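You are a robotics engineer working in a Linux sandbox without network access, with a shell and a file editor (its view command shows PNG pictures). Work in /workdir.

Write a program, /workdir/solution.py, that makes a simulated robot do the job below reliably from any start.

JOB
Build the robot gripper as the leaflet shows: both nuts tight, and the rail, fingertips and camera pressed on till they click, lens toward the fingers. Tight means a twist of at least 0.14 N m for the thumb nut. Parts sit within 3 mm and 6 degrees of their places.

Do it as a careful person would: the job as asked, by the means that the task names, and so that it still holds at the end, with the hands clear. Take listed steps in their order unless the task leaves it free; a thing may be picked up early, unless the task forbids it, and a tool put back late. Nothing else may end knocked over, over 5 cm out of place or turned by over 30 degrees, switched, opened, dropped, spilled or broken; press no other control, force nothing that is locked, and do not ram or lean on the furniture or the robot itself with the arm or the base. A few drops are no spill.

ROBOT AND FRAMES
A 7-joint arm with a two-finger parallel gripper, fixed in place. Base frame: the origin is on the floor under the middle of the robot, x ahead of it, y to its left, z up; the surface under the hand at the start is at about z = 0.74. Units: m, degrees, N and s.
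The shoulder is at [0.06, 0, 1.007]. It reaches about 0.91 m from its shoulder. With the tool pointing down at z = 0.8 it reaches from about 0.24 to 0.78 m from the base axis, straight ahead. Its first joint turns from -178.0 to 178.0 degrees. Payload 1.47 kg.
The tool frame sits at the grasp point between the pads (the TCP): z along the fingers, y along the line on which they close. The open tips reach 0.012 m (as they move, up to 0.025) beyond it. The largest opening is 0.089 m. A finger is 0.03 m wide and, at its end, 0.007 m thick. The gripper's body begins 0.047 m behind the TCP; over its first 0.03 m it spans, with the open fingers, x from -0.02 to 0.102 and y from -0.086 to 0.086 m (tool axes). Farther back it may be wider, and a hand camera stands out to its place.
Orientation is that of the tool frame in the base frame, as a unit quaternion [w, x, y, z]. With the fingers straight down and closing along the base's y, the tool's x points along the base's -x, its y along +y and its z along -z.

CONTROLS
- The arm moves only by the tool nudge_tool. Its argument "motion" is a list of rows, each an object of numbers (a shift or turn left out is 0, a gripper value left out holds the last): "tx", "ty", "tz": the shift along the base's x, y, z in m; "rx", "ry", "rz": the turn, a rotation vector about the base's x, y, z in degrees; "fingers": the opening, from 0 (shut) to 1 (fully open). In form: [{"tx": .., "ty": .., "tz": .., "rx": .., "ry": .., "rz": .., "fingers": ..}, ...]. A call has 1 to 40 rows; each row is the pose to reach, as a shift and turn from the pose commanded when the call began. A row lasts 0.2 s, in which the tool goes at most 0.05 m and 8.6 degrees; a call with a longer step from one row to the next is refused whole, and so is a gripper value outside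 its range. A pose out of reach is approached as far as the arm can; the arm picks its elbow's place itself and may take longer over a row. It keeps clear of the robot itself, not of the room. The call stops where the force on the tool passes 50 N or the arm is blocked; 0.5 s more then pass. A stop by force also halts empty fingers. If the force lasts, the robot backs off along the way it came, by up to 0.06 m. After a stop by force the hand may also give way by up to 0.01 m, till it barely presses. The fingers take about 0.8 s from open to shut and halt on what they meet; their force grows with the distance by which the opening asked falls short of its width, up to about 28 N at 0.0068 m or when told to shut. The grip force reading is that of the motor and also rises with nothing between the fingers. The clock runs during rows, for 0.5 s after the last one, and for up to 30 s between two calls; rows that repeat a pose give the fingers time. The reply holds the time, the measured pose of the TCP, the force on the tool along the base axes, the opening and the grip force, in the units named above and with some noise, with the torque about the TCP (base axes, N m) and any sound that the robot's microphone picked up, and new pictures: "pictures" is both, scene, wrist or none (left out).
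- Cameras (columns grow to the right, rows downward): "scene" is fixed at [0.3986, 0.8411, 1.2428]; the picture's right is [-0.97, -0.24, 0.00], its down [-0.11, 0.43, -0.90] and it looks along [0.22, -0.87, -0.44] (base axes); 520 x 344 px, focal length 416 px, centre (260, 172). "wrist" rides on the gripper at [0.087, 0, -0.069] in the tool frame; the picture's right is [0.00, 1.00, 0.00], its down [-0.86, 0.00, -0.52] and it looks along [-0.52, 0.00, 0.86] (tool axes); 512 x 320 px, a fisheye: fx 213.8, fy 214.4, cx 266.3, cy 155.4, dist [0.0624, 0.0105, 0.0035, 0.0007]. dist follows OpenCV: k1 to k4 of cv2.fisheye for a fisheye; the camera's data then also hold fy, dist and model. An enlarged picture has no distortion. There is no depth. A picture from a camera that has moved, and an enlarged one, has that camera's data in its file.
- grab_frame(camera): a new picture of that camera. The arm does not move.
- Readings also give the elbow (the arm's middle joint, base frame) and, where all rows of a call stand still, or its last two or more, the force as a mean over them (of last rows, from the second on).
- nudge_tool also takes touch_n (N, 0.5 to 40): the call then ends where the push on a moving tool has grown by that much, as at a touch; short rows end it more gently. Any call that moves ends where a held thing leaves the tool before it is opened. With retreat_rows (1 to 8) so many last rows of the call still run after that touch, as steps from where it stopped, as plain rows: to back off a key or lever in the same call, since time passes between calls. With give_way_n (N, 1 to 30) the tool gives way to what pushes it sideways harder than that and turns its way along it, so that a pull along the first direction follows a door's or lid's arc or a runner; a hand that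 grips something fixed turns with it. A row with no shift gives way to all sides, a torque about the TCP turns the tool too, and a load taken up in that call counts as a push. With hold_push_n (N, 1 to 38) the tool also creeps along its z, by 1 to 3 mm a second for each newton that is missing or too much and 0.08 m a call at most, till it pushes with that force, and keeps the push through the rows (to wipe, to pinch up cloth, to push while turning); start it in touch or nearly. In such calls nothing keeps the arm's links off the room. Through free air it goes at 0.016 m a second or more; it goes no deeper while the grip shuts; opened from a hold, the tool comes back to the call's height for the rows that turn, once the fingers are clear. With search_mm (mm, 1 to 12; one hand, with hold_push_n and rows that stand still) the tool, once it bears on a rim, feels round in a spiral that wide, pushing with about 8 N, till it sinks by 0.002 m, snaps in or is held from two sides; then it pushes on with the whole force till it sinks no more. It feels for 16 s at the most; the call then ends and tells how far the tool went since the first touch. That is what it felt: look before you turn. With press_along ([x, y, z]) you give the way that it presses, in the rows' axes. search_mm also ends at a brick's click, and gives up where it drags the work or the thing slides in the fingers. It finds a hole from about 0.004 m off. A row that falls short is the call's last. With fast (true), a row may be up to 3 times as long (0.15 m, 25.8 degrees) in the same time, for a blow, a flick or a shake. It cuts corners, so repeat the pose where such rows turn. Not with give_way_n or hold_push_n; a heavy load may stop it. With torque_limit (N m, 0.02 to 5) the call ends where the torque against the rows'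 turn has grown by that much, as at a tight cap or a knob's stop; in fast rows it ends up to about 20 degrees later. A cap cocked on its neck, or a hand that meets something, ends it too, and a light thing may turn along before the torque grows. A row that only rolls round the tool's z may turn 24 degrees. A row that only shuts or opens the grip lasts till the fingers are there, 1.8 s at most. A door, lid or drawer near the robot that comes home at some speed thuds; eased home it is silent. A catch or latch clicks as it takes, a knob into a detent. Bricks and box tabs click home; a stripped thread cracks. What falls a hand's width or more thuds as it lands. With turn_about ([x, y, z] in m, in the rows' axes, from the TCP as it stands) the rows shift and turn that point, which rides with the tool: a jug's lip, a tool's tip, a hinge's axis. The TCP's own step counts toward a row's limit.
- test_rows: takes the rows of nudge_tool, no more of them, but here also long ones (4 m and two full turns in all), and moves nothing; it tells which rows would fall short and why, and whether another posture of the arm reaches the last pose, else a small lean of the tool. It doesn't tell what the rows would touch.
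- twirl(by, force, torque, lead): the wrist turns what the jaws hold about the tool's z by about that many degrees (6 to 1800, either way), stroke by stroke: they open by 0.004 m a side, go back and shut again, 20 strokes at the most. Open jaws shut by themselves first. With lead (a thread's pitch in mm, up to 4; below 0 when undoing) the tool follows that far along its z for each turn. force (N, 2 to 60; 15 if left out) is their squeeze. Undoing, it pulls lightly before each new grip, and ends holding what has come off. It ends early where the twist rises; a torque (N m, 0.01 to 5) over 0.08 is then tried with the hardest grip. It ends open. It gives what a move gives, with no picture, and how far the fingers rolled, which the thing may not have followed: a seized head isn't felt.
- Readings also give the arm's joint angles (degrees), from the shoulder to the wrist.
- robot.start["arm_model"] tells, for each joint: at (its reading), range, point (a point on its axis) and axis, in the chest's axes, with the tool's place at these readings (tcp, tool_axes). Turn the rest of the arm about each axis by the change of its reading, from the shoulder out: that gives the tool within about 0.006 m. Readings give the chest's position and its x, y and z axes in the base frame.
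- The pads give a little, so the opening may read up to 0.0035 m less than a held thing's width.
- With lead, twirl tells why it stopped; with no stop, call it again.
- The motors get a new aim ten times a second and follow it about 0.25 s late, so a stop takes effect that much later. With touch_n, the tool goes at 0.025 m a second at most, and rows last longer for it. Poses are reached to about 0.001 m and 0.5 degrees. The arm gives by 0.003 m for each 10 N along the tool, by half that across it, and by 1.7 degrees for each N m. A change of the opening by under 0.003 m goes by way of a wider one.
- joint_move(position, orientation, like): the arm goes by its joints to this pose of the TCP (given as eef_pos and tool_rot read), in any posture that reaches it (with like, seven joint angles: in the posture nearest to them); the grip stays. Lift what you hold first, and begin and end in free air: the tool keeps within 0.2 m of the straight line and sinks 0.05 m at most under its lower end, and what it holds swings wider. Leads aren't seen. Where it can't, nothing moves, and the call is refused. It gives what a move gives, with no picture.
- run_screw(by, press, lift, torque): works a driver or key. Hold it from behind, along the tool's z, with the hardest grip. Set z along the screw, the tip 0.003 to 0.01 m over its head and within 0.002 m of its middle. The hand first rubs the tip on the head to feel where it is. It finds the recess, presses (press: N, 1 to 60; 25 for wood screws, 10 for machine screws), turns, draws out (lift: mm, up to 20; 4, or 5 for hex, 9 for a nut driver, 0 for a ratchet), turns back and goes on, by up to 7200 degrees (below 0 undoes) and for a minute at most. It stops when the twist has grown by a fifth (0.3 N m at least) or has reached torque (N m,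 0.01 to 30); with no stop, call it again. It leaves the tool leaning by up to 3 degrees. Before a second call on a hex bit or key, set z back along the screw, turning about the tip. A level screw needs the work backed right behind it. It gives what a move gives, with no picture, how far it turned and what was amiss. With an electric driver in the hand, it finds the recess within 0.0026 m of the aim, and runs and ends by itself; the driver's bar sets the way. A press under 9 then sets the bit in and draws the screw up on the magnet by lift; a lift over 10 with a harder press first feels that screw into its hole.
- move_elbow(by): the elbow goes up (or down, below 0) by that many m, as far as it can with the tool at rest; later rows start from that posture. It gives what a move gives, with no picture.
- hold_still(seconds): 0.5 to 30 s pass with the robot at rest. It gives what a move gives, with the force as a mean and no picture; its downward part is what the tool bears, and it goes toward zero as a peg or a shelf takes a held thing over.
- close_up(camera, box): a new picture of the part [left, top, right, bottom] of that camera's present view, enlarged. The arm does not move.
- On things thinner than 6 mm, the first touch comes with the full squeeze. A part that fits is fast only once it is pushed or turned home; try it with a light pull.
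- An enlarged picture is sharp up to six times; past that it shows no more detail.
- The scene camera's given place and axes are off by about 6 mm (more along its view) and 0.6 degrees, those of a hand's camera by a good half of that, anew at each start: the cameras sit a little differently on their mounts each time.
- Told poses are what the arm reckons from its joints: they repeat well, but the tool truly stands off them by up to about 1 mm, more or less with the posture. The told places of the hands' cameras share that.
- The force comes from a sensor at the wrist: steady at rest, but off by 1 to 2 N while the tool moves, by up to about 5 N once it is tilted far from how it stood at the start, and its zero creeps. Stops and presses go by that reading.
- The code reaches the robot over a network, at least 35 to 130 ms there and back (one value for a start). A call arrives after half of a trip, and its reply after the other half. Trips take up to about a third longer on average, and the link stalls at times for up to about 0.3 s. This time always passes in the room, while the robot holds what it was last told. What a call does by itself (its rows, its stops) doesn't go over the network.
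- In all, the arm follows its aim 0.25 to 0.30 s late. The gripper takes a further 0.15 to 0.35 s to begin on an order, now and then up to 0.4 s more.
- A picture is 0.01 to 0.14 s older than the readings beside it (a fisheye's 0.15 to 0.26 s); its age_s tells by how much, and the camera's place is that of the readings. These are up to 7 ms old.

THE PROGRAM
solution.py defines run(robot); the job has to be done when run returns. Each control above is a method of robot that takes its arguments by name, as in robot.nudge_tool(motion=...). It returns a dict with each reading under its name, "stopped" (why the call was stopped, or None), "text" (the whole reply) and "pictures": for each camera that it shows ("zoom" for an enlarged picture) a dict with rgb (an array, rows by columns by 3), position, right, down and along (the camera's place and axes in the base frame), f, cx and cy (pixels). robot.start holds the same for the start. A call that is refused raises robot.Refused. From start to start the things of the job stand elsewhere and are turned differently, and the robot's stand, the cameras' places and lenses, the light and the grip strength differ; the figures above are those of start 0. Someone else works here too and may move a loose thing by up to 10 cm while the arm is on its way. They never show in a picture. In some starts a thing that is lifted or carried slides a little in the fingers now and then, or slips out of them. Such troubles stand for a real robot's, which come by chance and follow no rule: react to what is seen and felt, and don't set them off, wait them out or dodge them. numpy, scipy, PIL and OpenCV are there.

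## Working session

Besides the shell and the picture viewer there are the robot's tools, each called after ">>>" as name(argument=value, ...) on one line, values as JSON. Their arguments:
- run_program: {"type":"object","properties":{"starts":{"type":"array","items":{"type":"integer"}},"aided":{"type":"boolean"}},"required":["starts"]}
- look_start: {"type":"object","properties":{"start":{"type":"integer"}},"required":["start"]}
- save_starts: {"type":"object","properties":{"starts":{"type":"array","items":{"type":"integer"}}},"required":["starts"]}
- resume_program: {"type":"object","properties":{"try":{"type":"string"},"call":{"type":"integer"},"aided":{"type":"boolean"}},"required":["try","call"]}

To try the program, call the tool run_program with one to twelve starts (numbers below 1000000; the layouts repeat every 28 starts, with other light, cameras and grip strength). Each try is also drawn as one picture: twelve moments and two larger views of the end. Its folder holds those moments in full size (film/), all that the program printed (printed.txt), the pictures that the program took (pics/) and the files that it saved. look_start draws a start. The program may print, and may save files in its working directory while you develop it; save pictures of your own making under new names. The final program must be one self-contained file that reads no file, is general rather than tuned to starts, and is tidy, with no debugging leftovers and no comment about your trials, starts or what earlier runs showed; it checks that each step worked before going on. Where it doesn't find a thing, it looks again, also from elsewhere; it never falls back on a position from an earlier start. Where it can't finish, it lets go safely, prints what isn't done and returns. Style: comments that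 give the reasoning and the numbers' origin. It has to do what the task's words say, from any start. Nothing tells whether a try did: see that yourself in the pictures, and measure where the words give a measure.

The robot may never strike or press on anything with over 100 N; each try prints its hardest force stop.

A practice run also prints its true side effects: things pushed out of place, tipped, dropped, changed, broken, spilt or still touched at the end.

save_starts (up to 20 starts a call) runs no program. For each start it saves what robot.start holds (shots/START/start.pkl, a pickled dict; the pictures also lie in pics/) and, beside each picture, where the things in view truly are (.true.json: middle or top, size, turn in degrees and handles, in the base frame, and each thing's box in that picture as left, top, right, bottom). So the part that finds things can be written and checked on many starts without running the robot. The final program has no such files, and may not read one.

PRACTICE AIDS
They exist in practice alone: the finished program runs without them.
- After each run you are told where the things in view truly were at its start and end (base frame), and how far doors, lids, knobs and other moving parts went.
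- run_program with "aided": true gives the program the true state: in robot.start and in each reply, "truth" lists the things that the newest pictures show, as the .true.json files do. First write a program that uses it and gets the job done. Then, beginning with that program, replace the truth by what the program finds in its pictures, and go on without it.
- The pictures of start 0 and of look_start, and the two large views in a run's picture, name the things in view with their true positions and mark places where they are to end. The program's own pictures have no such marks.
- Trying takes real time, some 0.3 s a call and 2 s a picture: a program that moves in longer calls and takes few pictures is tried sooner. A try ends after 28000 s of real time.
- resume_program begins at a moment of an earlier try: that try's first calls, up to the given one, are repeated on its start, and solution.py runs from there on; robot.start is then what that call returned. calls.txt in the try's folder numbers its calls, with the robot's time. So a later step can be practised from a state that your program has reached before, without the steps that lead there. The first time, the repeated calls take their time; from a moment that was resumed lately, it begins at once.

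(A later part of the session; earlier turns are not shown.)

```bash
cd /workdir && cat src/j_scene.py src/k_plan.py src/l_steps.py src/m_work.py
```

```text
# ---------------------------------------------------------------------------
# What is where on the table
# ---------------------------------------------------------------------------

KIT = {FOOT: 1, RACK: 1, RAIL: 1, HOUSING: 1, FINGER: 2, LINK: 2, CRANK: 1, POST: 1, SERVO: 1, SLIDER: 2,
       CAMERA: 1, FINGERTIP: 2, NUT: 2}
# Large things are sought first, so that small ones of a like colour aren't sought within them.
# Kinds of one tier compete for what they both resemble.
TIERS = ((FOOT, RACK), (RAIL, HOUSING, FINGER, LINK, CRANK, POST, SERVO), (SLIDER, CAMERA, FINGERTIP, NUT))
# True parts score about 0.75 to 0.95, and things that only resemble them about 0.5.
SURE = 0.62


class Trouble(Exception):
    """Something did not go as planned; the text says what."""


class Thing:
    def __init__(self, kind, T):
        self.kind, self.pose, self.built = kind, T, False
        self.hold = self.width = None

    @property
    def middle(self):
        return apply(self.pose, self.kind.centre)


class Scene:
    """The things on the table, and the looking that keeps their places true."""

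    def __init__(self, arm, pictures):
        self.arm, self.table = arm, Table(pictures)
        self.things, self.held, self.green, self.calibrated = [], None, None, False
        # Where things were last known to be that are now missing.
        self.hints = np.zeros((0, 3))
        self.cells = np.array(list(itertools.product(np.arange(0, 1.05, 0.02), np.arange(-1, 1, 0.02), [TABLE_Z])))

    def of(self, kind):
        return [thing for thing in self.things if thing.kind is kind]

    def shapes(self, *without):
        if self.held:
            self.held.pose = self.arm.tool @ self.held.hold
        return [(thing.kind, thing.pose) for thing in self.things if thing not in without]

    def relief(self, *without):
        return Relief(self.shapes(self.held, *without), self.table)

    def missing(self):
        return [kind for kind, count in KIT.items() if len(self.of(kind)) < count]

    def travel(self, goal, gap=None):
        """Go to a pose in free air, round and over the things. The gap is set on the way."""
        arm, held = self.arm, self.held
        load = apply(held.hold, held.kind.points[::4]) if held else np.zeros((0, 3))
        path = self.relief().route(arm.numbers(), goal, max(arm.gap, gap or 0), load)
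        if path is None:
            raise Trouble('there is no free way for the hand')
        arrived = arm.follow(path, gap, 0.8 if held else 1.0)
        if held:
            places = np.array([(T @ held.hold)[:3, 3] for T in path])
            self.check_hold(places[:np.linalg.norm(places - arm.tool[:3, 3], axis=1).argmin() + 1])
        if not arrived:
            raise Trouble(f'the arm was stopped on its way ({arm.reply["stopped"]})')

    def check_hold(self, trail=()):
        """Make sure that the held part is still there; if not, it lies somewhere along the trail."""
        held = self.held
        if self.arm.gap < held.width - 0.0045:
            self.lose(held, [*trail, (self.arm.tool @ held.hold)[:3, 3]])
            raise Trouble(f'the {held.kind.name} left the fingers')

    def lose(self, thing, places):
        self.things.remove(thing)
        self.hints = np.vstack([self.hints, places])
        if thing is self.held:
            self.held = None

    def scan(self, view):
        return Scan(view, self.green, self.arm.gap)

    def floor(self, point):
        """The height at which a loose part would lie here: on the table, the foot or the rack."""
        for thing in self.of(FOOT) + self.of(RACK):
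            plate = thing.kind.prisms[0]
            if plate.contains(apply(inverse(thing.pose), [[*point[:2], thing.pose[2, 3] + 5 * MM]]))[0]:
                return thing.pose[2, 3] + plate.high
        return TABLE_Z if self.table.inside(point) > 0.025 else None

    def candidates(self, scans, kind, any_way):
        if kind is POST and self.of(RACK):
            # The rack hides the post's lower end, so the post is sought in its slot first.
            slots = [self.of(RACK)[0].pose @ POST_IN_RACK @ at(yaw=yaw) for yaw in (0, 180)]
            poses = [settled([s.view for s in scans], POST, T, self.shapes(), 1, (3, 2, 1.5))[0] for T in slots]
            found = [(merit(scans, POST, T, self.shapes()), T) for T in poses]
            if max(score for score, _ in found) > SURE:
                return found
        rests = kind.rests if any_way and kind not in (FOOT, RACK) else [kind.usual]
        return sightings(scans, kind, rests, self.shapes(), self.floor)

    def detect(self, scans, any_way):
        """Add those of the missing things that the scans show: laid out as usual, or lying in any way."""
        for tier in TIERS:
            found = [(score, Thing(kind, T)) for kind in tier if kind in self.missing()
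                     for score, T in self.candidates(scans, kind, any_way)]
            for score, new in sorted(found, key=lambda f: -f[0]):
                free = all(np.linalg.norm(new.middle - thing.middle) > 0.014 for thing in self.things)
                if score > SURE and free and new.kind in self.missing():
                    self.things.append(new)

    def overview(self, interest):
        """Take a picture from high up, from where it shows most of the cells of interest; they count less after it."""
        arm, here = self.arm, self.arm.numbers()
        middle = np.array([arm.lens['cx'], 105])
        best = []
        # Leaning by 18 degrees, the upper part of the camera's picture looks straight down from 0.3 m.
        for bearing, (radius, lean) in itertools.product(range(-84, 85, 6), ((0.3, 18), (0.42, 18), (0.55, 18), (0.67, 20), (0.7, 28))):
            tool = from_polar((bearing, radius, 0.978, lean, 0, 0))
            if self.table.inside(apply(tool, [[0, 0, 0], [0.108, 0, -0.06]]), walls_only=True).min() > 0.11:
                pixels = fisheye_pixels(arm.lens, apply(inverse(tool @ arm.mount), self.cells))
                shown = np.clip((92 - np.abs(pixels - middle + (0, 8)).max(1)) / 20, 0, 1)
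                way = abs(bearing - here[0]) / 60 + abs(radius - here[1])
                best.append((interest @ shown / (1 + 0.35 * way), tool, shown))
        _, tool, shown = max(best, key=lambda b: b[0])
        interest *= 1 - 0.9 * shown
        self.travel(tool, FULL_GAP)
        if not self.calibrated:
            x = arm.lens['cx']
            mount, share = mount_from_fingers([arm.zoom([x + a, 165, x + a + 120, 285]) for a in (-140, 20)], arm.gap)
            if share > 0.8:
                arm.mount, self.calibrated = mount, True
        return arm.zoom([*(middle - 105), *(middle + 105)])

    def open_cells(self):
        """The cells where a part could lie within the arm's reach."""
        radius = np.linalg.norm((self.cells - SHOULDER)[:, :2], axis=1)
        free = (self.table.inside(self.cells) > 0.03) & (radius > 0.22) & (radius < 0.9)
        for leaflet in self.of(LEAFLET):
            x, y, _ = apply(inverse(leaflet.pose), self.cells).T
            free &= (np.abs(x) > 0.21) | (y < 0)
        return free

    def survey(self):
        """Find all the things, looking on from other places while any is missing."""
        # Parts are seldom laid out at the very edge, so that is looked at last.
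        interest = np.clip(self.table.inside(self.cells) / 0.15, 0.2, 1) ** 2
        views = []
        for _ in range(24):
            wanted = interest * self.open_cells()
            views.append(self.overview(wanted))
            interest = np.where(self.open_cells(), wanted, interest)
            if wanted.sum() < 0.3 * self.open_cells().sum() and self.calibrated:
                self.green = green_of(views)
                for view in views:
                    view.place(self.arm.mount)
                scans = [self.scan(view) for view in views]
                self.table.widen(table_points(scans))
                self.things = [Thing(LEAFLET, T) for T in leaflet_places(scans)]
                self.detect(scans, any_way=False)
                if len(views) > 14:
                    self.detect(scans, any_way=True)
                if not self.missing() and (self.of(LEAFLET) or len(views) > 14):
                    return

    def search(self):
        """Look for the missing things, first where they were last and then ever further away."""
        hints = self.hints if len(self.hints) else self.arm.tool[None, :3, 3]
        distance = np.linalg.norm(self.cells[:, None, :2] - hints[:, :2], axis=2).min(1)
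        interest = self.open_cells() * (np.exp(-(distance / 0.09) ** 2) + 0.03 / (1 + (distance / 0.2) ** 2))
        scans = []
        while self.missing() and len(scans) < 12:
            scans.append(self.scan(self.overview(interest)))
            self.review(scans[-1])
            self.detect(scans[-3:], any_way=True)
        self.hints = self.hints[:0]

    def review(self, scan):
        """Strike out loose things where the scan shows bare table in their place."""
        for thing in [t for t in self.things if not t.built and t.kind not in (RACK, LEAFLET) and t is not self.held]:
            _, bare, whole = scan.fill(thing.kind, thing.pose)[0]
            if whole > 60 and bare > 0.3 * whole:
                self.lose(thing, [thing.middle])


# ---------------------------------------------------------------------------
# Planning a part's way to its seat: at once, or set down for a better hold
# ---------------------------------------------------------------------------

# What it costs to set a part down and take it anew, in the units of the grasps' costs.
REGRASP = 3.0

# The tool's pose and opening at the part, the part's pose in the tool frame, the width held,
# and where the part goes if that is not yet its seat.
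Move = collections.namedtuple('Move', 'cost tool opening hold width stop')


def move_of(cost, here, grasp, stop=None):
    return Move(cost, here.tool(grasp), here.opening(grasp), inverse(here.grasps.tools[grasp]),
                here.grasps.widths[grasp], stop)


def stop_costs(kind):
    """The cost of setting a part down in each of its rests; one that topples easily costs more."""
    return np.array([REGRASP + 8 / kind.steadiness(rest[:3, :3]) for rest in kind.rests])


def onward_costs(kind, seated):
    """For each rest and each grasp: what the way on to the seat costs once the part is lifted from that rest."""
    lying, own = np.array(lying_ways_of(kind)), grasps_of(kind).costs
    onward = np.tile(seated, (len(lying), 1))
    for _ in range(3):
        through = lying + (stop_costs(kind) + (own + lying + onward).min(1))[:, None]
        onward = np.array([np.minimum(seated, np.delete(through, k, 0).min(0)) for k in range(len(lying))])
    return onward


def free_spots(scene, relief, thing):
    """Bare places for a part, well within reach: roomy ones near its way to the foot first."""
    cells = scene.cells[scene.open_cells() & (scene.table.inside(scene.cells) > thing.kind.radius + 0.03)]
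    grid, step = relief.maps[8]
    room = cv2.distanceTransform((grid < TABLE_Z + MM).astype(np.uint8), cv2.DIST_L2, 5) * step * MM
    room = room[tuple(((cells[:, :2] - relief.CORNER) / (step * MM)).astype(int).T)] - thing.kind.radius
    radius = np.linalg.norm((cells - SHOULDER)[:, :2], axis=1)
    way = sum(np.linalg.norm((cells - other.middle)[:, :2], axis=1) for other in (thing, *scene.of(FOOT)))
    cost = way + 12 * np.maximum(0, 0.05 - room) + 5 * np.maximum(0, np.abs(radius - 0.46) - 0.08)
    spots = []
    for k in np.argsort(cost):
        if room[k] > 0.004 and 0.28 < radius[k] < 0.68 and all(math.dist(cells[k], spot) > 0.07 for spot in spots):
            spots.append(cells[k])
    return spots


def staged_moves(scene, relief, thing, here, seated):
    """Moves that set the part down where it can be taken for its seat, or at least nearer to that."""
    kind, own = thing.kind, here.grasps.costs
    lying, onward = np.array(lying_ways_of(kind)), onward_costs(kind, seated)
    hopes = (own + here.costs.min(0) + lying).min(1) + stop_costs(kind) + (own + lying + onward).min(1)
    best = math.inf
    for k in np.argsort(hopes):
        useful = np.isfinite(lying[k]) & (np.isfinite(here.costs.min(0)) | np.isfinite(onward[k]))
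        upright = sum(np.allclose(kind.rests[k][2, :3], (kind.rests[k] @ twin)[2, :3], atol=0.01) for twin in kind.twins)
        for count, spot in enumerate(free_spots(scene, relief, thing)[:14]):
            if hopes[k] + 0.4 * count >= best:
                break
            for yaw in np.arange(0, 360 / upright, 30) + heading(spot - SHOULDER):
                T = pose(turn('z', yaw), spot) @ kind.rests[k]
                stop = Stance(kind, T, relief, only=useful)
                grasps, costs = best_grasps([here, stop], limit=best - stop_costs(kind)[k])
                if len(grasps):
                    cost = costs[0] + stop_costs(kind)[k] + 0.1 * count
                    _, further = best_grasps([stop], onward[k], limit=best - cost)
                    if len(further):
                        best = cost + further[0]
                        yield move_of(best, here, grasps[0], stop.place(grasps[0]))


def plan_move(scene, thing, seat, lean, haste=0.0, ahead=()):
    """The next move for a part, or None. Haste makes a further stop dearer; ahead are shapes yet to come."""
    kind, relief = thing.kind, scene.relief(thing)
    there = Stance(kind, seat, Relief(scene.shapes(thing) + list(ahead), scene.table) if ahead else relief, lean)
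    there.test(np.flatnonzero(np.isfinite(there.costs.min(0))))
    for skews in ((0,), (12, -12), (24, -24)):
        here = Stance(kind, thing.pose, relief, skews=skews)
        here.test(np.flatnonzero(np.isfinite(here.costs.min(0))))
        grasps, costs = best_grasps([here, there]) if skews == (0,) else ([], [])
        moves = [move_of(cost - haste, here, grasp) for grasp, cost in zip(grasps, costs)]
        least = (here.grasps.costs + here.costs.min(0)).min() + (there.grasps.costs + there.costs.min(0)).min()
        if not moves or moves[0].cost > least + REGRASP:
            moves += staged_moves(scene, relief, thing, here, there.costs.min(0))
        if moves:
            return min(moves, key=lambda move: move.cost)
    return None


# ---------------------------------------------------------------------------
# The leaflet's steps
# ---------------------------------------------------------------------------

# Each part has its seat on a host (mm) and goes in by depth (mm); the hand may lean so far (degrees) there.
Step = collections.namedtuple('Step', 'name kind host seat depth lean')
# A link joins the crank's pin at (0, 18) to a slider's at (45, 8).
LINK_SEAT = at(22.5, 13, 9.75, heading((45, -10)))
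STEPS = [
    Step('housing', HOUSING, 'foot', at(z=15.9), 16, 10),
    Step('first nut', NUT, 'housing', at(62, 0, 5.75), 10, 0),
    Step('second nut', NUT, 'housing', at(-62, 0, 5.75), 10, 0),
    Step('servo', SERVO, 'housing', at(z=6), 30, 10),
    Step('rail', RAIL, 'housing', at(z=35.75), 10, 10),
    Step('crank', CRANK, 'servo', at(z=39.6), 13, 10),
    Step('first slider', SLIDER, 'rail', at(61, 0, 9.55), 6, 10),
    Step('second slider', SLIDER, 'rail', at(-61, 0, 9.55, 180), 6, 10),
    Step('first link', LINK, 'crank', LINK_SEAT, 10.5, 10),
    Step('second link', LINK, 'crank', at(yaw=180) @ LINK_SEAT, 10.5, 10),
    Step('first finger', FINGER, 'first slider', at(10, 0, 10), 18, 50),
    Step('second finger', FINGER, 'second slider', at(10, 0, 10), 18, 50),
    Step('first fingertip', FINGERTIP, 'first finger', at(-13, 0, 65.1), 18, 10),
    Step('second fingertip', FINGERTIP, 'second finger', at(-13, 0, 65.1), 18, 10),
    Step('post', POST, 'housing', at(0, 44, 6), 18, 30),
    Step('camera', CAMERA, 'post', at(0, 14, 81.5), 12, 10)]


# ---------------------------------------------------------------------------
# Taking parts, setting them down and putting them in
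# ---------------------------------------------------------------------------

# From this far back along the fingers the camera sees a part past the fingertips.
HOVER = 55
FINE = (3, 2, 1.2, 0.8, 0.5, 0.5)


def raised(T, by):
    return shifted(T, by * MM * UP)


class Builder:
    def __init__(self, robot):
        self.robot, self.arm = robot, Arm(robot)
        self.scene = Scene(self.arm, robot.start['pictures'])
        self.built = {}

    def hand(self):
        return hand_shadow(self.arm.gap), self.arm.tool

    def seat(self, step):
        return self.built[step.host].pose @ step.seat

    def take(self, thing, move):
        scene, arm = self.scene, self.arm
        grasp = inverse(thing.pose) @ move.tool
        scene.travel(move.tool @ at(z=-HOVER), move.opening)
        view = arm.look(apply(thing.pose, thing.kind.corners * 1.0), 120)
        T, result = settled([view], thing.kind, thing.pose, [self.hand(), *scene.shapes(thing)], 4, (5, 4, *FINE))
        if result.share < 0.45:
            scene.lose(thing, [thing.middle])
            raise Trouble(f'the {thing.kind.name} is not where it was')
        thing.pose = T
        tool = T @ grasp
        if arm.creep([tool @ at(z=-40), tool], 5, 0.005) and math.dist(arm.tool[:3, 3], tool[:3, 3]) > 0.003:
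            raise Trouble(f'the fingers met something at the {thing.kind.name}')
        arm.grip(0)
        if not -0.0042 < arm.gap - move.width < 0.002:
            raise Trouble(f'the fingers did not close on the {thing.kind.name}')
        # The pads centre the part and square it up; within their plane it stays as it lay.
        off = inverse(arm.tool) @ tool
        thing.hold = pose(turn('y', math.degrees(rotvec(off[:3, :3])[1])), off[:3, 3] * (1, 0, 1)) @ move.hold
        thing.width, scene.held = arm.gap, thing

    def tool_for(self, thing, place):
        """The tool's pose that brings a held part to a place, in the easiest of its like turns."""
        tools = place @ np.array(thing.kind.twins) @ inverse(thing.hold)
        return tools[np.argmin(np.minimum(strain(tools), 100) + lean_of(tools))]

    def measure_hold(self, thing, view):
        frame = pose(self.arm.tool[:3, :3], apply(self.arm.tool @ thing.hold, thing.kind.centre))
        others = [self.hand(), *self.scene.shapes(thing)]
        result = fit([view], [(thing.kind, thing.pose)], frame, (1, 0.2, 1, 0.3, 2, 0.3), FINE, others)
        thing.hold = inverse(self.arm.tool) @ result.motion @ thing.pose
        return result

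    def measure_build(self, view, about):
        scene = self.scene
        built = list(self.built.values())
        others = [self.hand(), *scene.shapes(*built)]
        result = fit([view], [(t.kind, t.pose) for t in built], pose(at=about), (2, 2, 0.7, 0.1, 0.1, 1), (4, *FINE), others)
        for thing in built:
            thing.pose = result.motion @ thing.pose
        return result

    def let_go(self, opening):
        arm, thing = self.arm, self.scene.held
        thing.pose = arm.tool @ thing.hold
        self.scene.held = None
        arm.grip(opening)
        arm.follow([arm.tool @ at(z=-35)], pace=0.5)

    def set_down(self, thing, move):
        scene, arm = self.scene, self.arm
        scene.travel(raised(move.stop @ inverse(thing.hold), 12))
        self.measure_hold(thing, arm.look(apply(arm.tool @ thing.hold, thing.kind.corners)))
        tool = move.stop @ inverse(thing.hold)
        arm.creep([raised(tool, 4)], 5)
        arm.creep([raised(tool, -3)], 2.5, 0.001)
        self.let_go(move.width + PLAY)
        thing.pose = shifted(thing.pose, (TABLE_Z - apply(thing.pose, thing.kind.corners)[:, 2].min()) * UP)

    def put_in(self, thing, step, move):
        scene, arm = self.scene, self.arm
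        scene.travel(raised(self.tool_for(thing, self.seat(step)), step.depth + 8))
        corners = thing.kind.corners
        view = arm.look(np.vstack([apply(arm.tool @ thing.hold, corners), apply(self.seat(step), corners)]), 130)
        self.measure_hold(thing, view)
        self.measure_build(view, self.seat(step)[:3, 3])
        tool = self.tool_for(thing, self.seat(step))
        arm.follow([raised(tool, step.depth + 3)], pace=0.3)
        arm.creep([raised(tool, -3)], 5, 0.002)
        if thing.kind is NUT:
            self.screw(thing, step, tool)
        else:
            if arm.tool[2, 3] - tool[2, 3] > 0.003:
                arm.press(12, 3, search_mm=3)
            arm.press(25 if thing.kind in (RAIL, FINGERTIP, CAMERA) else 10, 10)
        self.let_go(move.width + PLAY)
        thing.built, self.built[step.name] = True, thing
        seat = self.seat(step)
        thing.pose = seat
        view = arm.look(apply(seat, corners), 130)
        self.measure_build(view, seat[:3, 3])
        fit([view], [(thing.kind, seat)], seat, (2, 2, 3, 2, 2, 3), (4, *FINE), [self.hand(), *scene.shapes(thing)])

    def screw(self, thing, step, tool):
        for _ in range(3):
            reply = self.arm.note(self.robot.twirl(by=1800, force=20, torque=0.2, lead=1.25))
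            if reply['stopped']:
                break

    def do(self, step):
        scene, stops = self.scene, 0
        for _ in range(8):
            try:
                if scene.missing():
                    scene.search()
                loose = [thing for thing in scene.of(step.kind) if not thing.built]
                moves = [(plan_move(scene, thing, self.seat(step), step.lean, stops), thing) for thing in loose]
                move, thing = min((m for m in moves if m[0]), key=lambda m: m[0].cost)
                self.take(thing, move)
                if move.stop is None:
                    return self.put_in(thing, step, move)
                self.set_down(thing, move)
                stops += 1
            except Trouble as trouble:
                print(f'{step.name}: {trouble}')
                if scene.held:
                    raise

    def begin(self):
        self.scene.survey()
        foot = self.scene.of(FOOT)[0]
        if foot.pose[:3, 1] @ (foot.middle - SHOULDER) < 0:
            foot.pose = foot.pose @ at(yaw=180)
        foot.built, self.built['foot'] = True, foot
```

```bash
cd /workdir && cat dev/trace.py dev/exp2.py dev/exp3.py dev/vlib.py dev/scenes.py dev/t_plan.py dev/tr.sh dev/sheet.py dev/lib.py; ls runs
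```

```text
# ======================= dev tracing (never in the final file) =======================
import pickle, os, json, time, traceback, copyreg, sys
_log = open('trace.txt', 'w', buffering=1)
def say(*a): print(*a, file=_log)
np.set_printoptions(precision=2, suppress=True, linewidth=200)
_calls = [0]; _pics = [0]
class Traced:
    def __init__(self, robot): self._r = robot; self.start = robot.start; self.Refused = robot.Refused; self._last = robot.start
    def __getattr__(self, name):
        f = getattr(self._r, name)
        def call(**kw):
            try: r = f(**kw)
            except Exception as e: say('REFUSED', name, e); raise
            _calls[0] += 1
            if name in ('close_up', 'grab_frame', 'test_rows'): return r
            m = kw.get('motion'); o = {k: v for k, v in kw.items() if k != 'motion'}
            what = name if not m else '%dr d%s%s' % (len(m), np.round([m[-1].get(k, 0) * 1e3 for k in ('tx', 'ty', 'tz')], 1), ' f%.2f' % m[-1]['fingers'] if 'fingers' in m[-1] else '')
            extra = {k: v for k, v in r.items() if k not in ('t', 'eef_pos', 'tool_rot', 'ft_force', 'ft_torque', 'finger_gap', 'grip_force', 'joint angles', 'elbow', 'chest position', 'chest axes', 'text', 'pictures', 'stopped', 'truth', 'mean force', 'mean torque') and not k.startswith(('joints allow', 'stopped in'))}
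            say('  #%d t%.0f %s %s -> went%s z%.1f F%s gap%.1f%s%s' % (_calls[0], r['t'], what, ' '.join('%s=%s' % kv for kv in o.items() if kv[0] != 'press_along'), np.round((np.array(r['eef_pos']) - self._last['eef_pos']) * 1e3, 1), r['eef_pos'][2] * 1e3,
                np.round(r['ft_force'], 1), r['finger_gap'] * 1e3, ' STOP ' + str(r['stopped']).split(';')[0].replace('stopped in ','').replace('the force on the tool changed by as much as was asked','touch') if r['stopped'] else '', ' ' + str(extra) if extra else ''))
            if name == 'twirl' or 'search_mm' in kw: say('     j', r['joint angles'], r['ft_torque'])
            self._last = r
            return r
        return call
_zoom = Arm.zoom
_current = [None]
def _flush():
    v = _current[0]
    if v is not None: cv2.imwrite('v%03d.jpg' % v.number, v.drawn, [cv2.IMWRITE_JPEG_QUALITY, 88])
def zoom(self, box):
    _flush()
    class R:
        def close_up(s, **kw):
            s.r = robot.close_up(**kw); return s.r
    robot, r = self.robot, R(); self.robot = r
    try: v = _zoom(self, box)
    finally: self.robot = robot
    pic = r.r['pictures']['zoom']; _pics[0] += 1; v.number = _pics[0]
    v.drawn = (255 * (pic['rgb'][:, :, ::-1] / 255.) ** .7).astype(np.uint8).copy()
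    cv2.putText(v.drawn, '%d %s' % (v.number, _stage[0]), (4, 16), 0, .55, (0, 255, 255), 2)
    b = _builder[0]
    pickle.dump(dict(pic=pic, tcp=self.tool[:3, 3].copy(), mount=self.mount, gap=self.gap, stage=_stage[0], state=_state(b)), open('v%03d.pkl' % v.number, 'wb'))
    _current[0] = v
    return v
Arm.zoom = zoom
_stage = ['survey']; _builder = [None]; _quiet = [0]
_fit = fit
def fit(views, group, frame, doubt, reaches, others=()):
    r = _fit(views, group, frame, doubt, reaches, others)
    if not _quiet[0] and len(views) == 1 and hasattr(views[0], 'drawn') and isinstance(group[0][0], Kind):
        v = views[0]; D = inverse(frame) @ r.motion @ frame
        say('  fit v%d %s: share %.2f n%d d%s r%s spread%s' % (v.number, group[0][0].name if len(group) == 1 else 'build', r.share, r.count, D[:3, 3] * 1e3, np.degrees(rotvec(D[:3, :3])), r.spread))
        pts = apply(r.motion, seen_edges(v, group, r.motion, others)[0])
        for u in v.project(pts): cv2.circle(v.drawn, tuple((u * 16).astype(int)), 12, (255, 0, 255) if len(group) == 1 else (0, 255, 0), -1, cv2.LINE_AA, 4)
    return r
def _hush(owner, name):
    f = getattr(owner, name) if owner else globals()[name]
    def g(*a, **k):
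        _quiet[0] += 1
        try: return f(*a, **k)
        finally: _quiet[0] -= 1
    setattr(owner, name, g) if owner else globals().__setitem__(name, g)
_hush(Scene, 'detect'); _hush(None, 'merit')
def _state(b):
    s = b.scene
    return dict(things=[dict(vars(t), kind=t.kind.name) for t in s.things], held=s.things.index(s.held) if s.held in s.things else None,
                built={n: s.things.index(t) for n, t in b.built.items()}, table=vars(s.table), green=s.green, mount=b.arm.mount)
def _announce(name):
    f = getattr(Builder, name)
    def g(self, *a, **k):
        what = ' '.join(x.name if isinstance(x, Step) else x.kind.name if isinstance(x, Thing) else
                        'cost%.1f w%.0f lean%.0f tcp%s' % (x.cost, x.width * 1e3, lean_of(x.tool), inverse(x.hold)[:3, 3] * 1e3) if isinstance(x, Move) else '' for x in a)
        if name == 'do':
            say('== %s (call %d)' % (what, _calls[0])); pickle.dump(dict(_state(self), lens=self.arm.lens), open('state%d.pkl' % _calls[0], 'wb'))
        else: say(' ' + name, what)
        _stage[0] = name + ' ' + what[:24]
        return f(self, *a, **k)
    setattr(Builder, name, g)
for _n in ('do', 'take', 'set_down', 'put_in'): _announce(_n)
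_init = Builder.__init__
def _binit(self, robot):
    _builder[0] = self
    if RESUME:
        d = pickle.load(open(RESUME, 'rb')); _calls[0] = int(RESUME.split('state')[-1][:-4])
        self.robot = robot; robot.start = dict(robot.start, pictures=dict(wrist=d['lens']))
        _T = Table.__init__; Table.__init__ = lambda t, p: vars(t).update(d['table'])
        _init(self, robot); s = self.scene
        kinds = {k.name: k for k in [*KIT, LEAFLET]}
        for t in d['things']:
            th = Thing(kinds[t['kind']], t['pose']); vars(th).update(t, kind=th.kind); s.things.append(th)
        self.built = {n: s.things[k] for n, k in d['built'].items()}
        s.green, s.calibrated, self.arm.mount = d['green'], True, d['mount']
        self.begin = lambda: None
    else: _init(self, robot)
Builder.__init__ = _binit
_print = print
def print(*a, **k):
    _print(*a, **k)
    if 'file' not in k: say('!!', *a)
_run = run
def run(robot):
    try: _run(Traced(robot))
    except BaseException: say(traceback.format_exc()); raise
    finally: _flush()


def run(robot):
    b = Builder(robot); b.begin()
    for step in STEPS[:UNTIL]:
        if step.name not in b.built: b.do(step)


def run(robot):
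    b = Builder(robot); b.begin()
    for step in STEPS[:UNTIL]:
        if step.name not in b.built and step.kind is not NUT: b.do(step)
from scenes import *
def vload(run,n):
    d=pickle.load(open(sorted(glob.glob(f'/workdir/runs/{run}*'))[-1]+'/v%03d.pkl'%n,'rb'))
    v=View(d['pic'],d['tcp'],d['mount']); v.gap=d['gap']; v.pic=d['pic']; v.stage=d['stage']; st=d['state']
    th=[]
    for t in st['things']:
        x=Thing(KINDS[t['kind']],t['pose']); vars(x).update(t,kind=x.kind); th.append(x)
    held=th[st['held']] if st['held'] is not None else None
    if held: held.pose=v.tool@held.hold
    v.things,v.held,v.built,v.green=th,held,{n:th[k] for n,k in st['built'].items()},st['green']
    v.hand=(hand_shadow(v.gap),v.tool)
    return v
from t_fit import *
import json
KINDS={k.name:k for k in [*KIT,LEAFLET]}
class FakeArm: pass
def scene_of(s):
    """A scene from a saved survey if there is one, else from the truth."""
    pics=pickle.load(open(f'/workdir/shots/{s}/start.pkl','rb'))['pictures']
    sc=Scene(FakeArm(),pics)
    fs=sorted(glob.glob(f'/workdir/runs/*_start{s}/scene.pkl'))
    if fs:
        d=pickle.load(open(fs[-1],'rb')); vars(sc.table).update(d['table'])
        sc.things=[Thing(KINDS[n],T) for n,T in d['things']]
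    else:
        for t in truth(s):
            if t['name'] in NAMES: sc.things.append(Thing(*true_pose(t)))
        for p in sc.of(POST): sc.things.append(Thing(RACK,p.pose@inverse(POST_IN_RACK)))
    return sc,bool(fs)
if __name__=='__main__':
    for s in range(28):
        sc,real=scene_of(s); errs=[]
        if real:
            for t in truth(s):
                if t['name'] in NAMES:
                    k,T=true_pose(t); b=min(sc.of(k),key=lambda x:apart(k,x.pose,T))
                    errs.append((round(apart(k,b.pose,T)*1e3,1),round(min(angle_between(b.pose@tw,T) for tw in k.twins),1),k.name))
        r=lambda th:np.linalg.norm((th.middle-SHOULDER)[:2])
        f=sc.of(FOOT)[0]; p=sc.of(POST)[0]
        print(s,'foot r %.2f y-dir %4.0f'%(r(f),(heading(f.pose[:3,1])-heading(f.middle-SHOULDER)+90)%180-90),'post r %.3f dir %4.0f'%(r(p),heading(p.pose[:3,1])-heading(p.middle-SHOULDER)),
          'far:',' '.join('%s%.2f'%(t.kind.name[:4],r(t)) for t in sc.things if r(t)>.72 and t.kind not in(POST,RACK,LEAFLET)), (max(errs),max((e for e in errs if e[2]!='nut'),key=lambda e:e[1])) if errs else '')
from t_bad import *
def scene2(s):
    sc,real=scene_of(s)
    if real:
        L,V=views_of(s); g=green_of(V); scans=[Scan(v,g,FULL_GAP) for v in V]
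        sc.things=[Thing(LEAFLET,T) for T in leaflet_places(scans)]; sc.detect(scans,False)
    return sc
def show(T):
    n=polar(T); return 'r%.2f L%2.0f roll%4.0f'%(n[1],lean_of(T),n[5])
if __name__=='__main__':
  verbose=os.environ.get('V')
  for s in map(int,sys.argv[1:]):
    sc=scene2(s); foot=sc.of(FOOT)[0]; foot.built=True; t00=time.time()
    if foot.pose[:3,1]@(foot.middle-SHOULDER)<0: foot.pose=foot.pose@at(yaw=180)
    built={'foot':foot}; out=[]
    for st in STEPS:
        seat=built[st.host].pose@st.seat; loose=[t for t in sc.of(st.kind) if not t.built]
        if not loose:
            th=Thing(st.kind,seat); sc.things.append(th); th.built=True; built[st.name]=th; continue
        th=loose[0]; txt=''
        for n in range(4):
            t0=time.time(); m=plan_move(sc,th,seat,st.lean,n)
            if m is None: txt+='NONE'; break
            if verbose: print(' ',st.name,'cost %.1f'%m.cost,'w%.0f'%(m.width*1e3),'pick',show(m.tool),'tcp',inverse(m.hold)[:3,3]*1e3,'stop %s %s'%(show(m.stop@inverse(m.hold)),m.stop[2,:3]) if m.stop is not None else 'seat lean %.0f'%lean_of(seat@inverse(m.hold)),'%.1fs'%(time.time()-t0))
            if m.stop is None: txt+='%.0f'%lean_of(seat@inverse(m.hold)); break
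            txt+=('S' if m.opening>m.width+PLAY+1e-4 else '')+('^' if m.stop[2,2]>.99 and st.kind in(FINGER,POST) else '>'); th.pose=m.stop
        if txt!='0': out.append(st.name.replace('first ','1').replace('second ','2')+':'+txt)
        th.pose=seat; th.built=True; built[st.name]=th
    print(s,'%.0fs'%(time.time()-t00),' '.join(out),flush=True)
#!/bin/bash
# tr.sh RUN 'from' 'to' : compact trace
sed -n "/== $2/,/== ${3:-zzzz}/p" /workdir/runs/$1*/trace.txt | sed -E 's/ spread\[[^]]*\]//; s/ +/ /g; s/\[ /[/g; s/ \]/]/g; s/-0\. /0 /g; s/([0-9])\. /\1 /g; s/([0-9])\.\]/\1]/g' | sed -E 's/it sank and bears again, or is held from two sides/SANK/; s/the tool went since the first touch/since/; s/hold_push_n/push/' | cut -c1-${W:-220}
import sys,cv2,numpy as np,glob
run=sorted(glob.glob('/workdir/runs/'+sys.argv[1]+'*'))[-1]; ns=[]
for a in sys.argv[2:]:
    if '-' in a: x,y=a.split('-'); ns+=range(int(x),int(y)+1)
    else: ns.append(int(a))
ims=[im for im in (cv2.imread('%s/v%03d.jpg'%(run,n)) for n in ns) if im is not None]
ims=[cv2.resize(im,(512,512)) for im in ims]
n=min(len(ims),3 if len(ims)<=6 else 4 if len(ims)<=12 else 6)
while len(ims)%n: ims.append(0*ims[0])
im=np.vstack([np.hstack(ims[j:j+n]) for j in range(0,len(ims),n)]); s=min(1,1600/im.shape[1])
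cv2.imwrite('/tmp/a.png',cv2.resize(im,None,fx=s,fy=s,interpolation=cv2.INTER_AREA))
import glob,os,pickle,sys,time
os.environ['OMP_NUM_THREADS']='1'
def load(g,upto='z'):
    for f in sorted(glob.glob('/workdir/src/*.py')):
        if os.path.basename(f)[0]<=upto: exec(compile(open(f).read(),f,'exec'),g)
    g['np'].set_printoptions(precision=2,suppress=True,linewidth=200)
002_start1
004_start0
005_start0
006_start0
007_start13
008_start13
009_start1
009_start13
009_start26
009_start9
010_start13
011_start0
011_start4
012_start1
012_start10
012_start11
012_start12
012_start13
012_start2
012_start3
012_start5
012_start6
012_start7
012_start8
012_start9
013_start2
014_start2
015_start0
015_start8
```

```bash
cd /workdir && ls runs/015_start8 | head -30 | tr '\n' ' '; ls runs/015_start8/film | tr '\n' ' '; W=200 dev/tr.sh 015_start8 'housing' 'first link' | head -120
```

```text
calls.txt film film.png pics printed.txt solution.py state102.pkl state114.pkl state127.pkl state139.pkl state16.pkl state171.pkl state184.pkl state197.pkl state209.pkl state28.pkl state41.pkl state64.pkl state76.pkl state89.pkl trace.txt v001.jpg v001.pkl v002.jpg v002.pkl v003.jpg v003.pkl v004.jpg v004.pkl v005.jpg 00_0s.png 01_16s.png 02_59s.png 03_87s.png 04_115s.png 05_148s.png 06_185s.png 07_228s.png 08_287s.png 09_341s.png 10_440s.png 11_499s.png == housing (call 16)
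 take housing cost1.1 w47 lean0 tcp[0 0 47.98]
 #17 t41 8r d[185.9 -45.3 -135.7] f0.63 -> went[186.4 -46.3 -136.3] z841.8 F[-0.2 0 -0.1] gap56.0
 fit v10 housing: share 0.97 n421 d[0.34 -0.52 0.46] r[0 -0.01 -0.11]
 #19 t44 11r d[-0.2 0.5 -53.9] touch_n=5 -> went[0 0.5 -53.4] z788.4 F[-0.4 -0.1 0] gap56.0
 #20 t46 1r d[0 0 0] f0.00 -> went[-0.3 -0.3 0.4] z788.8 F[-0.1 -0.1 0.1] gap46.8
 put_in housing housing cost1.1 w47 lean0 tcp[0 0 47.98]
 #21 t52 29r d[7.2 -293.6 39.2] -> went[7.4 -293.5 38.5] z827.3 F[0 0 -1.1] gap46.8
 fit v11 housing: share 0.97 n327 d[-0.78 -0.07 0.34] r[0.2 -0.25 0.02]
 fit v11 foot: share 0.97 n68 d[-0.17 -0.48 -0.93] r[0.01 -0.06 0.36]
 #23 t53 2r d[-0.4 -1.3 -4.8] -> went[-0.8 -0.9 -4.4] z822.9 F[-0.2 0 -0.9] gap46.8
 #24 t57 12r d[0.4 -0.4 -22.4] touch_n=5 -> went[0.6 -0.5 -18] z804.9 F[-0.9 0.1 0.5] gap46.8 STOP row 12: touch
 #25 t59 10r d[0 0 0] push=10 -> went[0.4 0 0] z804.9 F[-5.6 -0.9 9.3] gap46.8
 #26 t61 1r d[0 0 0] f0.63 -> went[-0.1 -0.1 0] z804.9 F[-0.2 0 0.2] gap55.3
 #27 t62 3r d[0.1 0 35] -> went[-0.4 -0.2 30.9] z835.8 F[0 0.1 0] gap55.3
 fit v12 build: share 0.87 n459 d[0.89 -0.04 2.07] r[-0.04 -0.02 -0.35]
 fit v12 housing: share 0.96 n387 d[0.01 0.92 2.14] r[0.07 0.11 -0.38]
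== servo (call 28)
 take servo cost0.4 w28 lean0 tcp[0 0 56.57]
 #29 t72 26r d[-57.1 164.4 15.2] f0.42 -> went[-57 164.6 14.3] z850.1 F[-0.5 -0.1 0] gap37.3
 fit v13 servo: share 1.00 n180 d[0 -0.55 0.8] r[-0.04 0 -0.5]
 #31 t75 11r d[-0.1 -0.7 -53.3] touch_n=5 -> went[-0.2 -0.3 -53.3] z796.8 F[0.1 -0.1 0.3] gap37.3
 #32 t76 1r d[0 0 0] f0.00 -> went[0 0 0.2] z797.0 F[0.2 0 0.1] gap28.1
 put_in servo servo cost0.4 w28 lean0 tcp[0 0 56.57]
 #33 t80 18r d[58.3 -163.5 60] -> went[58 -163.7 59.7] z856.7 F[0.1 -0.1 -0.5] gap28.1
 fit v14 servo: share 1.00 n117 d[-0.26 0.1 -0.04] r[-0.3 -0.08 0.34]
 fit v14 build: share 0.99 n216 d[-0.14 0.57 -0.28] r[0.02 0.22 0.01]
 #35 t81 2r d[0.6 0.7 -5] -> went[1.3 0.9 -4.9] z851.8 F[0 0.1 -0.6] gap28.1
 #36 t83 19r d[-0.7 -0.2 -36.1] touch_n=5 -> went[-0.3 0 -3.8] z848.0 F[-1 -0.5 0] gap28.1 STOP row 5: touch
 #37 t87 3r d[0 0 0] push=12 search_mm=3 -> went[-0.6 -0.6 -29] z819.0 F[-0.4 -0.1 0.8] gap28.1 STOP row 3: SANK {'since': [-0.0006, -0.0006, -0.0289]}
 j [11.2, 21.9, 0.2, 114.3, 0.2, 43.7, 10.9] [0.02, 0.0, 0.02]
 #38 t89 10r d[0 0 0] push=10 -> went[0.4 0.1 -0.1] z818.9 F[-5.3 -0.9 9.7] gap28.1
 #39 t91 1r d[0 0 0] f0.42 -> went[-0.1 0 0.1] z819.0 F[-0.1 0.1 0] gap37.3
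 #40 t92 3r d[0 -0.2 35] -> went[-0.2 0 30.6] z849.6 F[-0.2 0 -0.2] gap37.3
 fit v15 build: share 0.98 n371 d[0.05 -0.3 0.02] r[-0.1 -0.08 -0.15]
 fit v15 servo: share 1.00 n124 d[0.03 0.04 0.22] r[0.06 0.16 -0.04]
== rail (call 41)
 take rail cost9.0 w47 lean15 tcp[72.46 0 29.22]
 #42 t101 15r d[176.8 121.7 -27.4] f0.63 -> went[177.1 121.6 -28] z821.6 F[-0.3 0 -0.3] gap56.0
 fit v16 rail: share 0.86 n255 d[-0.29 -0.89 -0.16] r[0 0.01 0.49]
 #44 t104 11r d[-0.6 13.4 -52.7] touch_n=5 -> went[-0.6 13.5 -53.2] z768.4 F[-0.2 0.1 0.1] gap56.0
 #45 t106 1r d[0 0 0] f0.00 -> went[0 -0.1 0.5] z768.9 F[0 0.3 0] gap46.8
 set_down rail cost9.0 w47 lean15 tcp[72.46 0 29.22]
 #46 t109 12r d[-329.8 53.8 12.3] -> went[-330.6 53.9 12.3] z781.2 F[0.2 -0.2 -2.3] gap46.8
 fit v17 rail: share 0.86 n224 d[-0.16 -0.14 -0.18] r[-0.04 -0.03 -0.14]
 #48 t110 3r d[1 0 -8.2] touch_n=5 -> went[1.5 -0.5 -8.2] z773.0 F[-0.5 0.3 -2.4] gap46.8
 #49 t112 7r d[-0.5 0.5 -7] touch_n=2.5 -> went[-0.3 0.7 -3.9] z769.1 F[-0.5 -0.3 -1.9] gap46.8 STOP row 7: touch
 #50 t113 1r d[0 0 0] f0.63 -> went[0 0.1 0.1] z769.2 F[-0.3 0 -0.2] gap55.6
 #51 t115 3r d[-6.9 -5.8 33.8] -> went[-7 -6.5 34.1] z803.3 F[-0.2 0.1 0] gap55.6
 take rail cost-0.6 w47 lean0 tcp[0 0 24.73]
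 #52 t117 5r d[63.2 51.8 16.6] f0.63 -> went[63.8 52.4 16.5] z819.8 F[-0.2 -0.2 0.1] gap55.6
 fit v18 rail: share 0.90 n335 d[-0.02 0.15 -0.37] r[-0.01 0.01 0.16]
 #54 t120 12r d[-0.7 -0.3 -55.3] touch_n=5 -> went[-1 -0.1 -56.4] z763.4 F[-0.3 0.1 0.2] gap55.6
 #55 t122 1r d[0 0 0] f0.00 -> went[0 -0.3 0.2] z763.6 F[-0.5 -0.5 1.6] gap46.8
 put_in rail rail cost-0.6 w47 lean0 tcp[0 0 24.73]
 #56 t125 12r d[96.5 -234.9 70] -> went[96.6 -235.7 70.7] z834.3 F[-0.3 0 -2.2] gap46.8
 fit v19 rail: share 0.95 n321 d[0.03 0.15 0.24] r[0.14 -0.18 0.08]
 fit v19 build: share 0.86 n240 d[-0.04 -0.09 0.1] r[-0.01 0.24 0.12]
 #58 t126 2r d[-0.2 0.6 -5.4] -> went[-0.5 1.5 -5.7] z828.6 F[-0.5 -0.2 -2.4] gap46.8
 #59 t128 8r d[0.3 -0.9 -15.7] touch_n=5 -> went[0.2 -0.2 -2.1] z826.5 F[-0.6 0.3 -2] gap46.8 STOP row 4: touch
 #60 t135 3r d[0 0 0] push=12 search_mm=3 -> went[-0.6 -1.8 -10.8] z815.7 F[-0.7 0.7 -2.2] gap46.8 STOP row 3: SANK {'since': [-0.0015, -0.0016, -0.0102], 'heard': 'snap'}
 j [0.2, 22.5, 11.7, 114.7, -5.9, 43.4, -74.9] [-0.01, -0.08, -0.01]
 #61 t137 10r d[0 0 0] push=25 -> went[0.8 0.6 -1.5] z814.2 F[-13.5 -2.3 22.4] gap46.8
 #62 t140 1r d[0 0 0] f0.63 -> went[-0.2 -0.1 0.1] z814.3 F[-0.5 0 0.1] gap56.3
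 #63 t141 3r d[0.1 -0.3 35] -> went[0 -0.5 21.4] z835.7 F[-0.6 0.1 -0.2] gap56.3
 fit v20 build: share 0.85 n525 d[-0.24 -0.8 -0.11] r[0.01 0.02 0.16]
 fit v20 rail: share 0.94 n314 d[0.86 -0.27 -0.17] r[-0.13 0.02 0.16]
== crank (call 64)
 take crank cost0.4 w18 lean0 tcp[0 0 26.7]
 #65 t148 21r d[70.7 187.9 -14.9] f0.30 -> went[70.6 188 -14.8] z820.9 F[-0.3 0.5 -0.1] gap26.5
 fit v21 crank: share 0.93 n176 d[0.22 -0.47 1.17] r[0.01 0 0.03]
 #67 t151 11r d[0.3 -0.6 -53.9] touch_n=5 -> went[0.3 -1 -53.9] z767.0 F[-0.6 0 -0.1] gap26.5
 #68 t153 1r d[0 0 0] f0.00 -> went[-0.1 -0.1 -0.1] z766.9 F[-0.5 0 0] gap18.0
 put_in crank crank cost0.4 w18 lean0 tcp[0 0 26.7]
 #69 t156 11r d[-70.3 -186.1 82.3] -> went[-70.3 -185.3 82.2] z849.1 F[-0.4 0.3 -0.1] gap17.6
 fit v22 crank: share 0.95 n127 d[0.65 0.12 -0.56] r[-0.03 0.71 -0.01]
 fit v22 build: share 0.97 n202 d[0.39 0.43 0.64] r[-0.03 -0.21 -0.04]
 #71 t157 2r d[-0.2 -0.3 -4.8] -> went[-0.4 -0.9 -4.5] z844.6 F[-0.3 0.2 -0.2] gap17.6
 #72 t159 10r d[0.2 0.6 -19.3] touch_n=5 -> went[1.2 0.6 -15] z829.6 F[-0.4 0.2 0.4] gap17.6 STOP row 10: touch
 #73 t162 10r d[0 0 0] push=10 -> went[0.4 -0.1 -0.3] z829.3 F[-4.5 -0.2 10.2] gap17.6
 #74 t164 1r d[0 0 0] f0.30 -> went[-0.2 0 0.1] z829.4 F[-0.5 -0.2 -0.2] gap26.8
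 #75 t165 3r d[0.1 0.1 35] -> went[-1 0.1 29.6] z859.0 F[-0.3 -0.3 -0.6] gap26.8
 fit v23 build: share 0.96 n476 d[-0.12 0.02 0.1] r[-0.09 -0.02 -0.12]
 fit v23 crank: share 0.95 n167 d[-0.26 0.86 1.18] r[0.66 0.06 -0.13]
== first slider (call 76)
 take slider cost0.5 w30 lean0 tcp[10 0 38.57]
 #77 t175 10r d[-116.7 -266.3 -26] f0.44 -> went[-116.3 -266.7 -26.3] z832.7 F[-0.2 0.4 -0.2] gap38.9
 fit v24 slider: share 0.93 n229 d[-0.22 -0.59 0.02] r[0 0.01 -0.07]
 #79 t178 11r d[-0.6 -0.2 -54.6] touch_n=5 -> went[-0.2 0.1 -54.5] z778.2 F[-0.4 0 0] gap38.9
 #80 t179 1r d[0 0 0] f0.00 -> went[0 0.1 -0.1] z778.1 F[-0.7 0.2 0] gap30.1
 put_in slider first slider cost0.5 w30 lean0 tcp[10 0 38.57]
 #81 t183 19r d[116.6 195.8 76.8] -> went[116.7 195.6 76.8] z854.9 F[-0.2 -0.2 -0.2] gap30.1
 fit v25 slider: share 0.98 n178 d[0.37 0.15 -0.32] r[0.2 -0.02 0.18]
 fit v25 build: share 0.99 n102 d[-0.06 -0.65 -2.08] r[0.52 0.51 -0.61]
 #83 t185 2r d[-0.2 -1.2 -7.5] -> went[-0.4 -1.4 -8.1] z846.8 F[-0.5 0.4 -0.7] gap30.1
 #84 t186 6r d[0.2 0.2 -11.4] touch_n=5 -> went[0.1 0.1 -0.8] z846.0 F[-0.7 0.3 0.8] gap30.1 STOP row 4: touch
 #85 t188 3r d[0 0 0] push=12 search_mm=3 -> went[0 0.1 -5.7] z840.3 F[-1.1 0.4 1.2] gap30.1 STOP row 3: SANK {'since': [-0.0002, 0.0001, -0.0056]}
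 j [2.4, 18.2, 1.4, 115.7, -0.7, 46.1, -85.7] [-0.05, -0.07, 0.01]
 #86 t191 10r d[0 0 0] push=10 -> went[0.6 0 -0.3] z840.0 F[-6.3 -0.8 10.8] gap30.1
 #87 t193 1r d[0 0 0] f0.44 -> went[-0.3 0.1 0.3] z840.3 F[-0.4 0.2 -0.4] gap39.2
 #88 t194 3r d[0 0.1 35] -> went[0 -0.2 29.2] z869.5 F[-0.3 0.4 0] gap39.2
 fit v26 build: share 0.90 n360 d[0.22 -0.41 1.37] r[0.08 0.18 0.58]
 fit v26 slider: share 0.98 n241 d[0.32 0.46 1.88] r[0.47 -0.37 0.56]
== second slider (call 89)
 take slider cost1.2 w30 lean5 tcp[12.24 0 39.47]
 #90 t198 12r d[109.3 -345.7 -35.6] f0.44 -> went[108.8 -345.9 -35.7] z833.8 F[-0.3 0.3 0.1] gap39.2
 fit v27 slider: share 0.91 n226 d[-0.82 0.26 0.45] r[0 0 -0.09]
 #92 t201 11r d[4.1 2.3 -54.3] touch_n=5 -> went[4.6 3.1 -54.4] z779.4 F[-0.7 0.3 0.1] gap39.2
 #93 t203 1r d[0 0 0] f0.00 -> went[0.1 0 0.2] z779.6 F[-0.4 0.2 0.4] gap30.1
 put_in slider second slider cost1.2 w30 lean5 tcp[12.24 0 39.47]
 #94 t208 22r d[-113.4 485.9 76.4] -> went[-113.5 485.2 75.6] z855.2 F[-0.6 0.5 -0.3] gap30.1
 fit v28 slider: share 0.95 n182 d[0.28 0.16 0.33] r[-0.03 0.71 0.39]
 fit v28 build: share 0.97 n101 d[-0.34 1.09 -1.93] r[-0.09 -0.5 0.18]
 #96 t209 2r d[-0.5 1.9 -5.7] -> went[-0.5 2 -4.9] z850.3 F[-0.5 0.6 0] gap30.1
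 #97 t210 7r d[0 -0.1 -12.8] touch_n=5 -> went[0.3 -0.2 -3.1] z847.2 F[-0.4 0.2 -0.3] gap30.1 STOP row 5: touch
 #98 t228 3r d[0 0 0] push=12 search_mm=3 -> went[-3.7 -2.7 -5.7] z841.5 F[4.9 -0.3 7] gap30.1 {'since': [-0.0035, -0.0029, -0.0007]}
 j [49.6, 26.4, -32.8, 108.5, 13.2, 50.5, 99.3] [-0.11, -0.22, 0.01]
 #99 t231 10r d[0 0 0] push=10 -> went[-0.1 0.1 -0.1] z841.4 F[3.9 -0.8 9] gap30.1
 #100 t233 1r d[0 0 0] f0.44 -> went[0.3 0.1 0.3] z841.7 F[-0.4 0.4 0.4] gap39.2
 #101 t234 3r d[-0.4 2.3 34.9] -> went[-5.3 1.9 27.2] z868.9 F[-0.1 0.6 0.2] gap39.2
```

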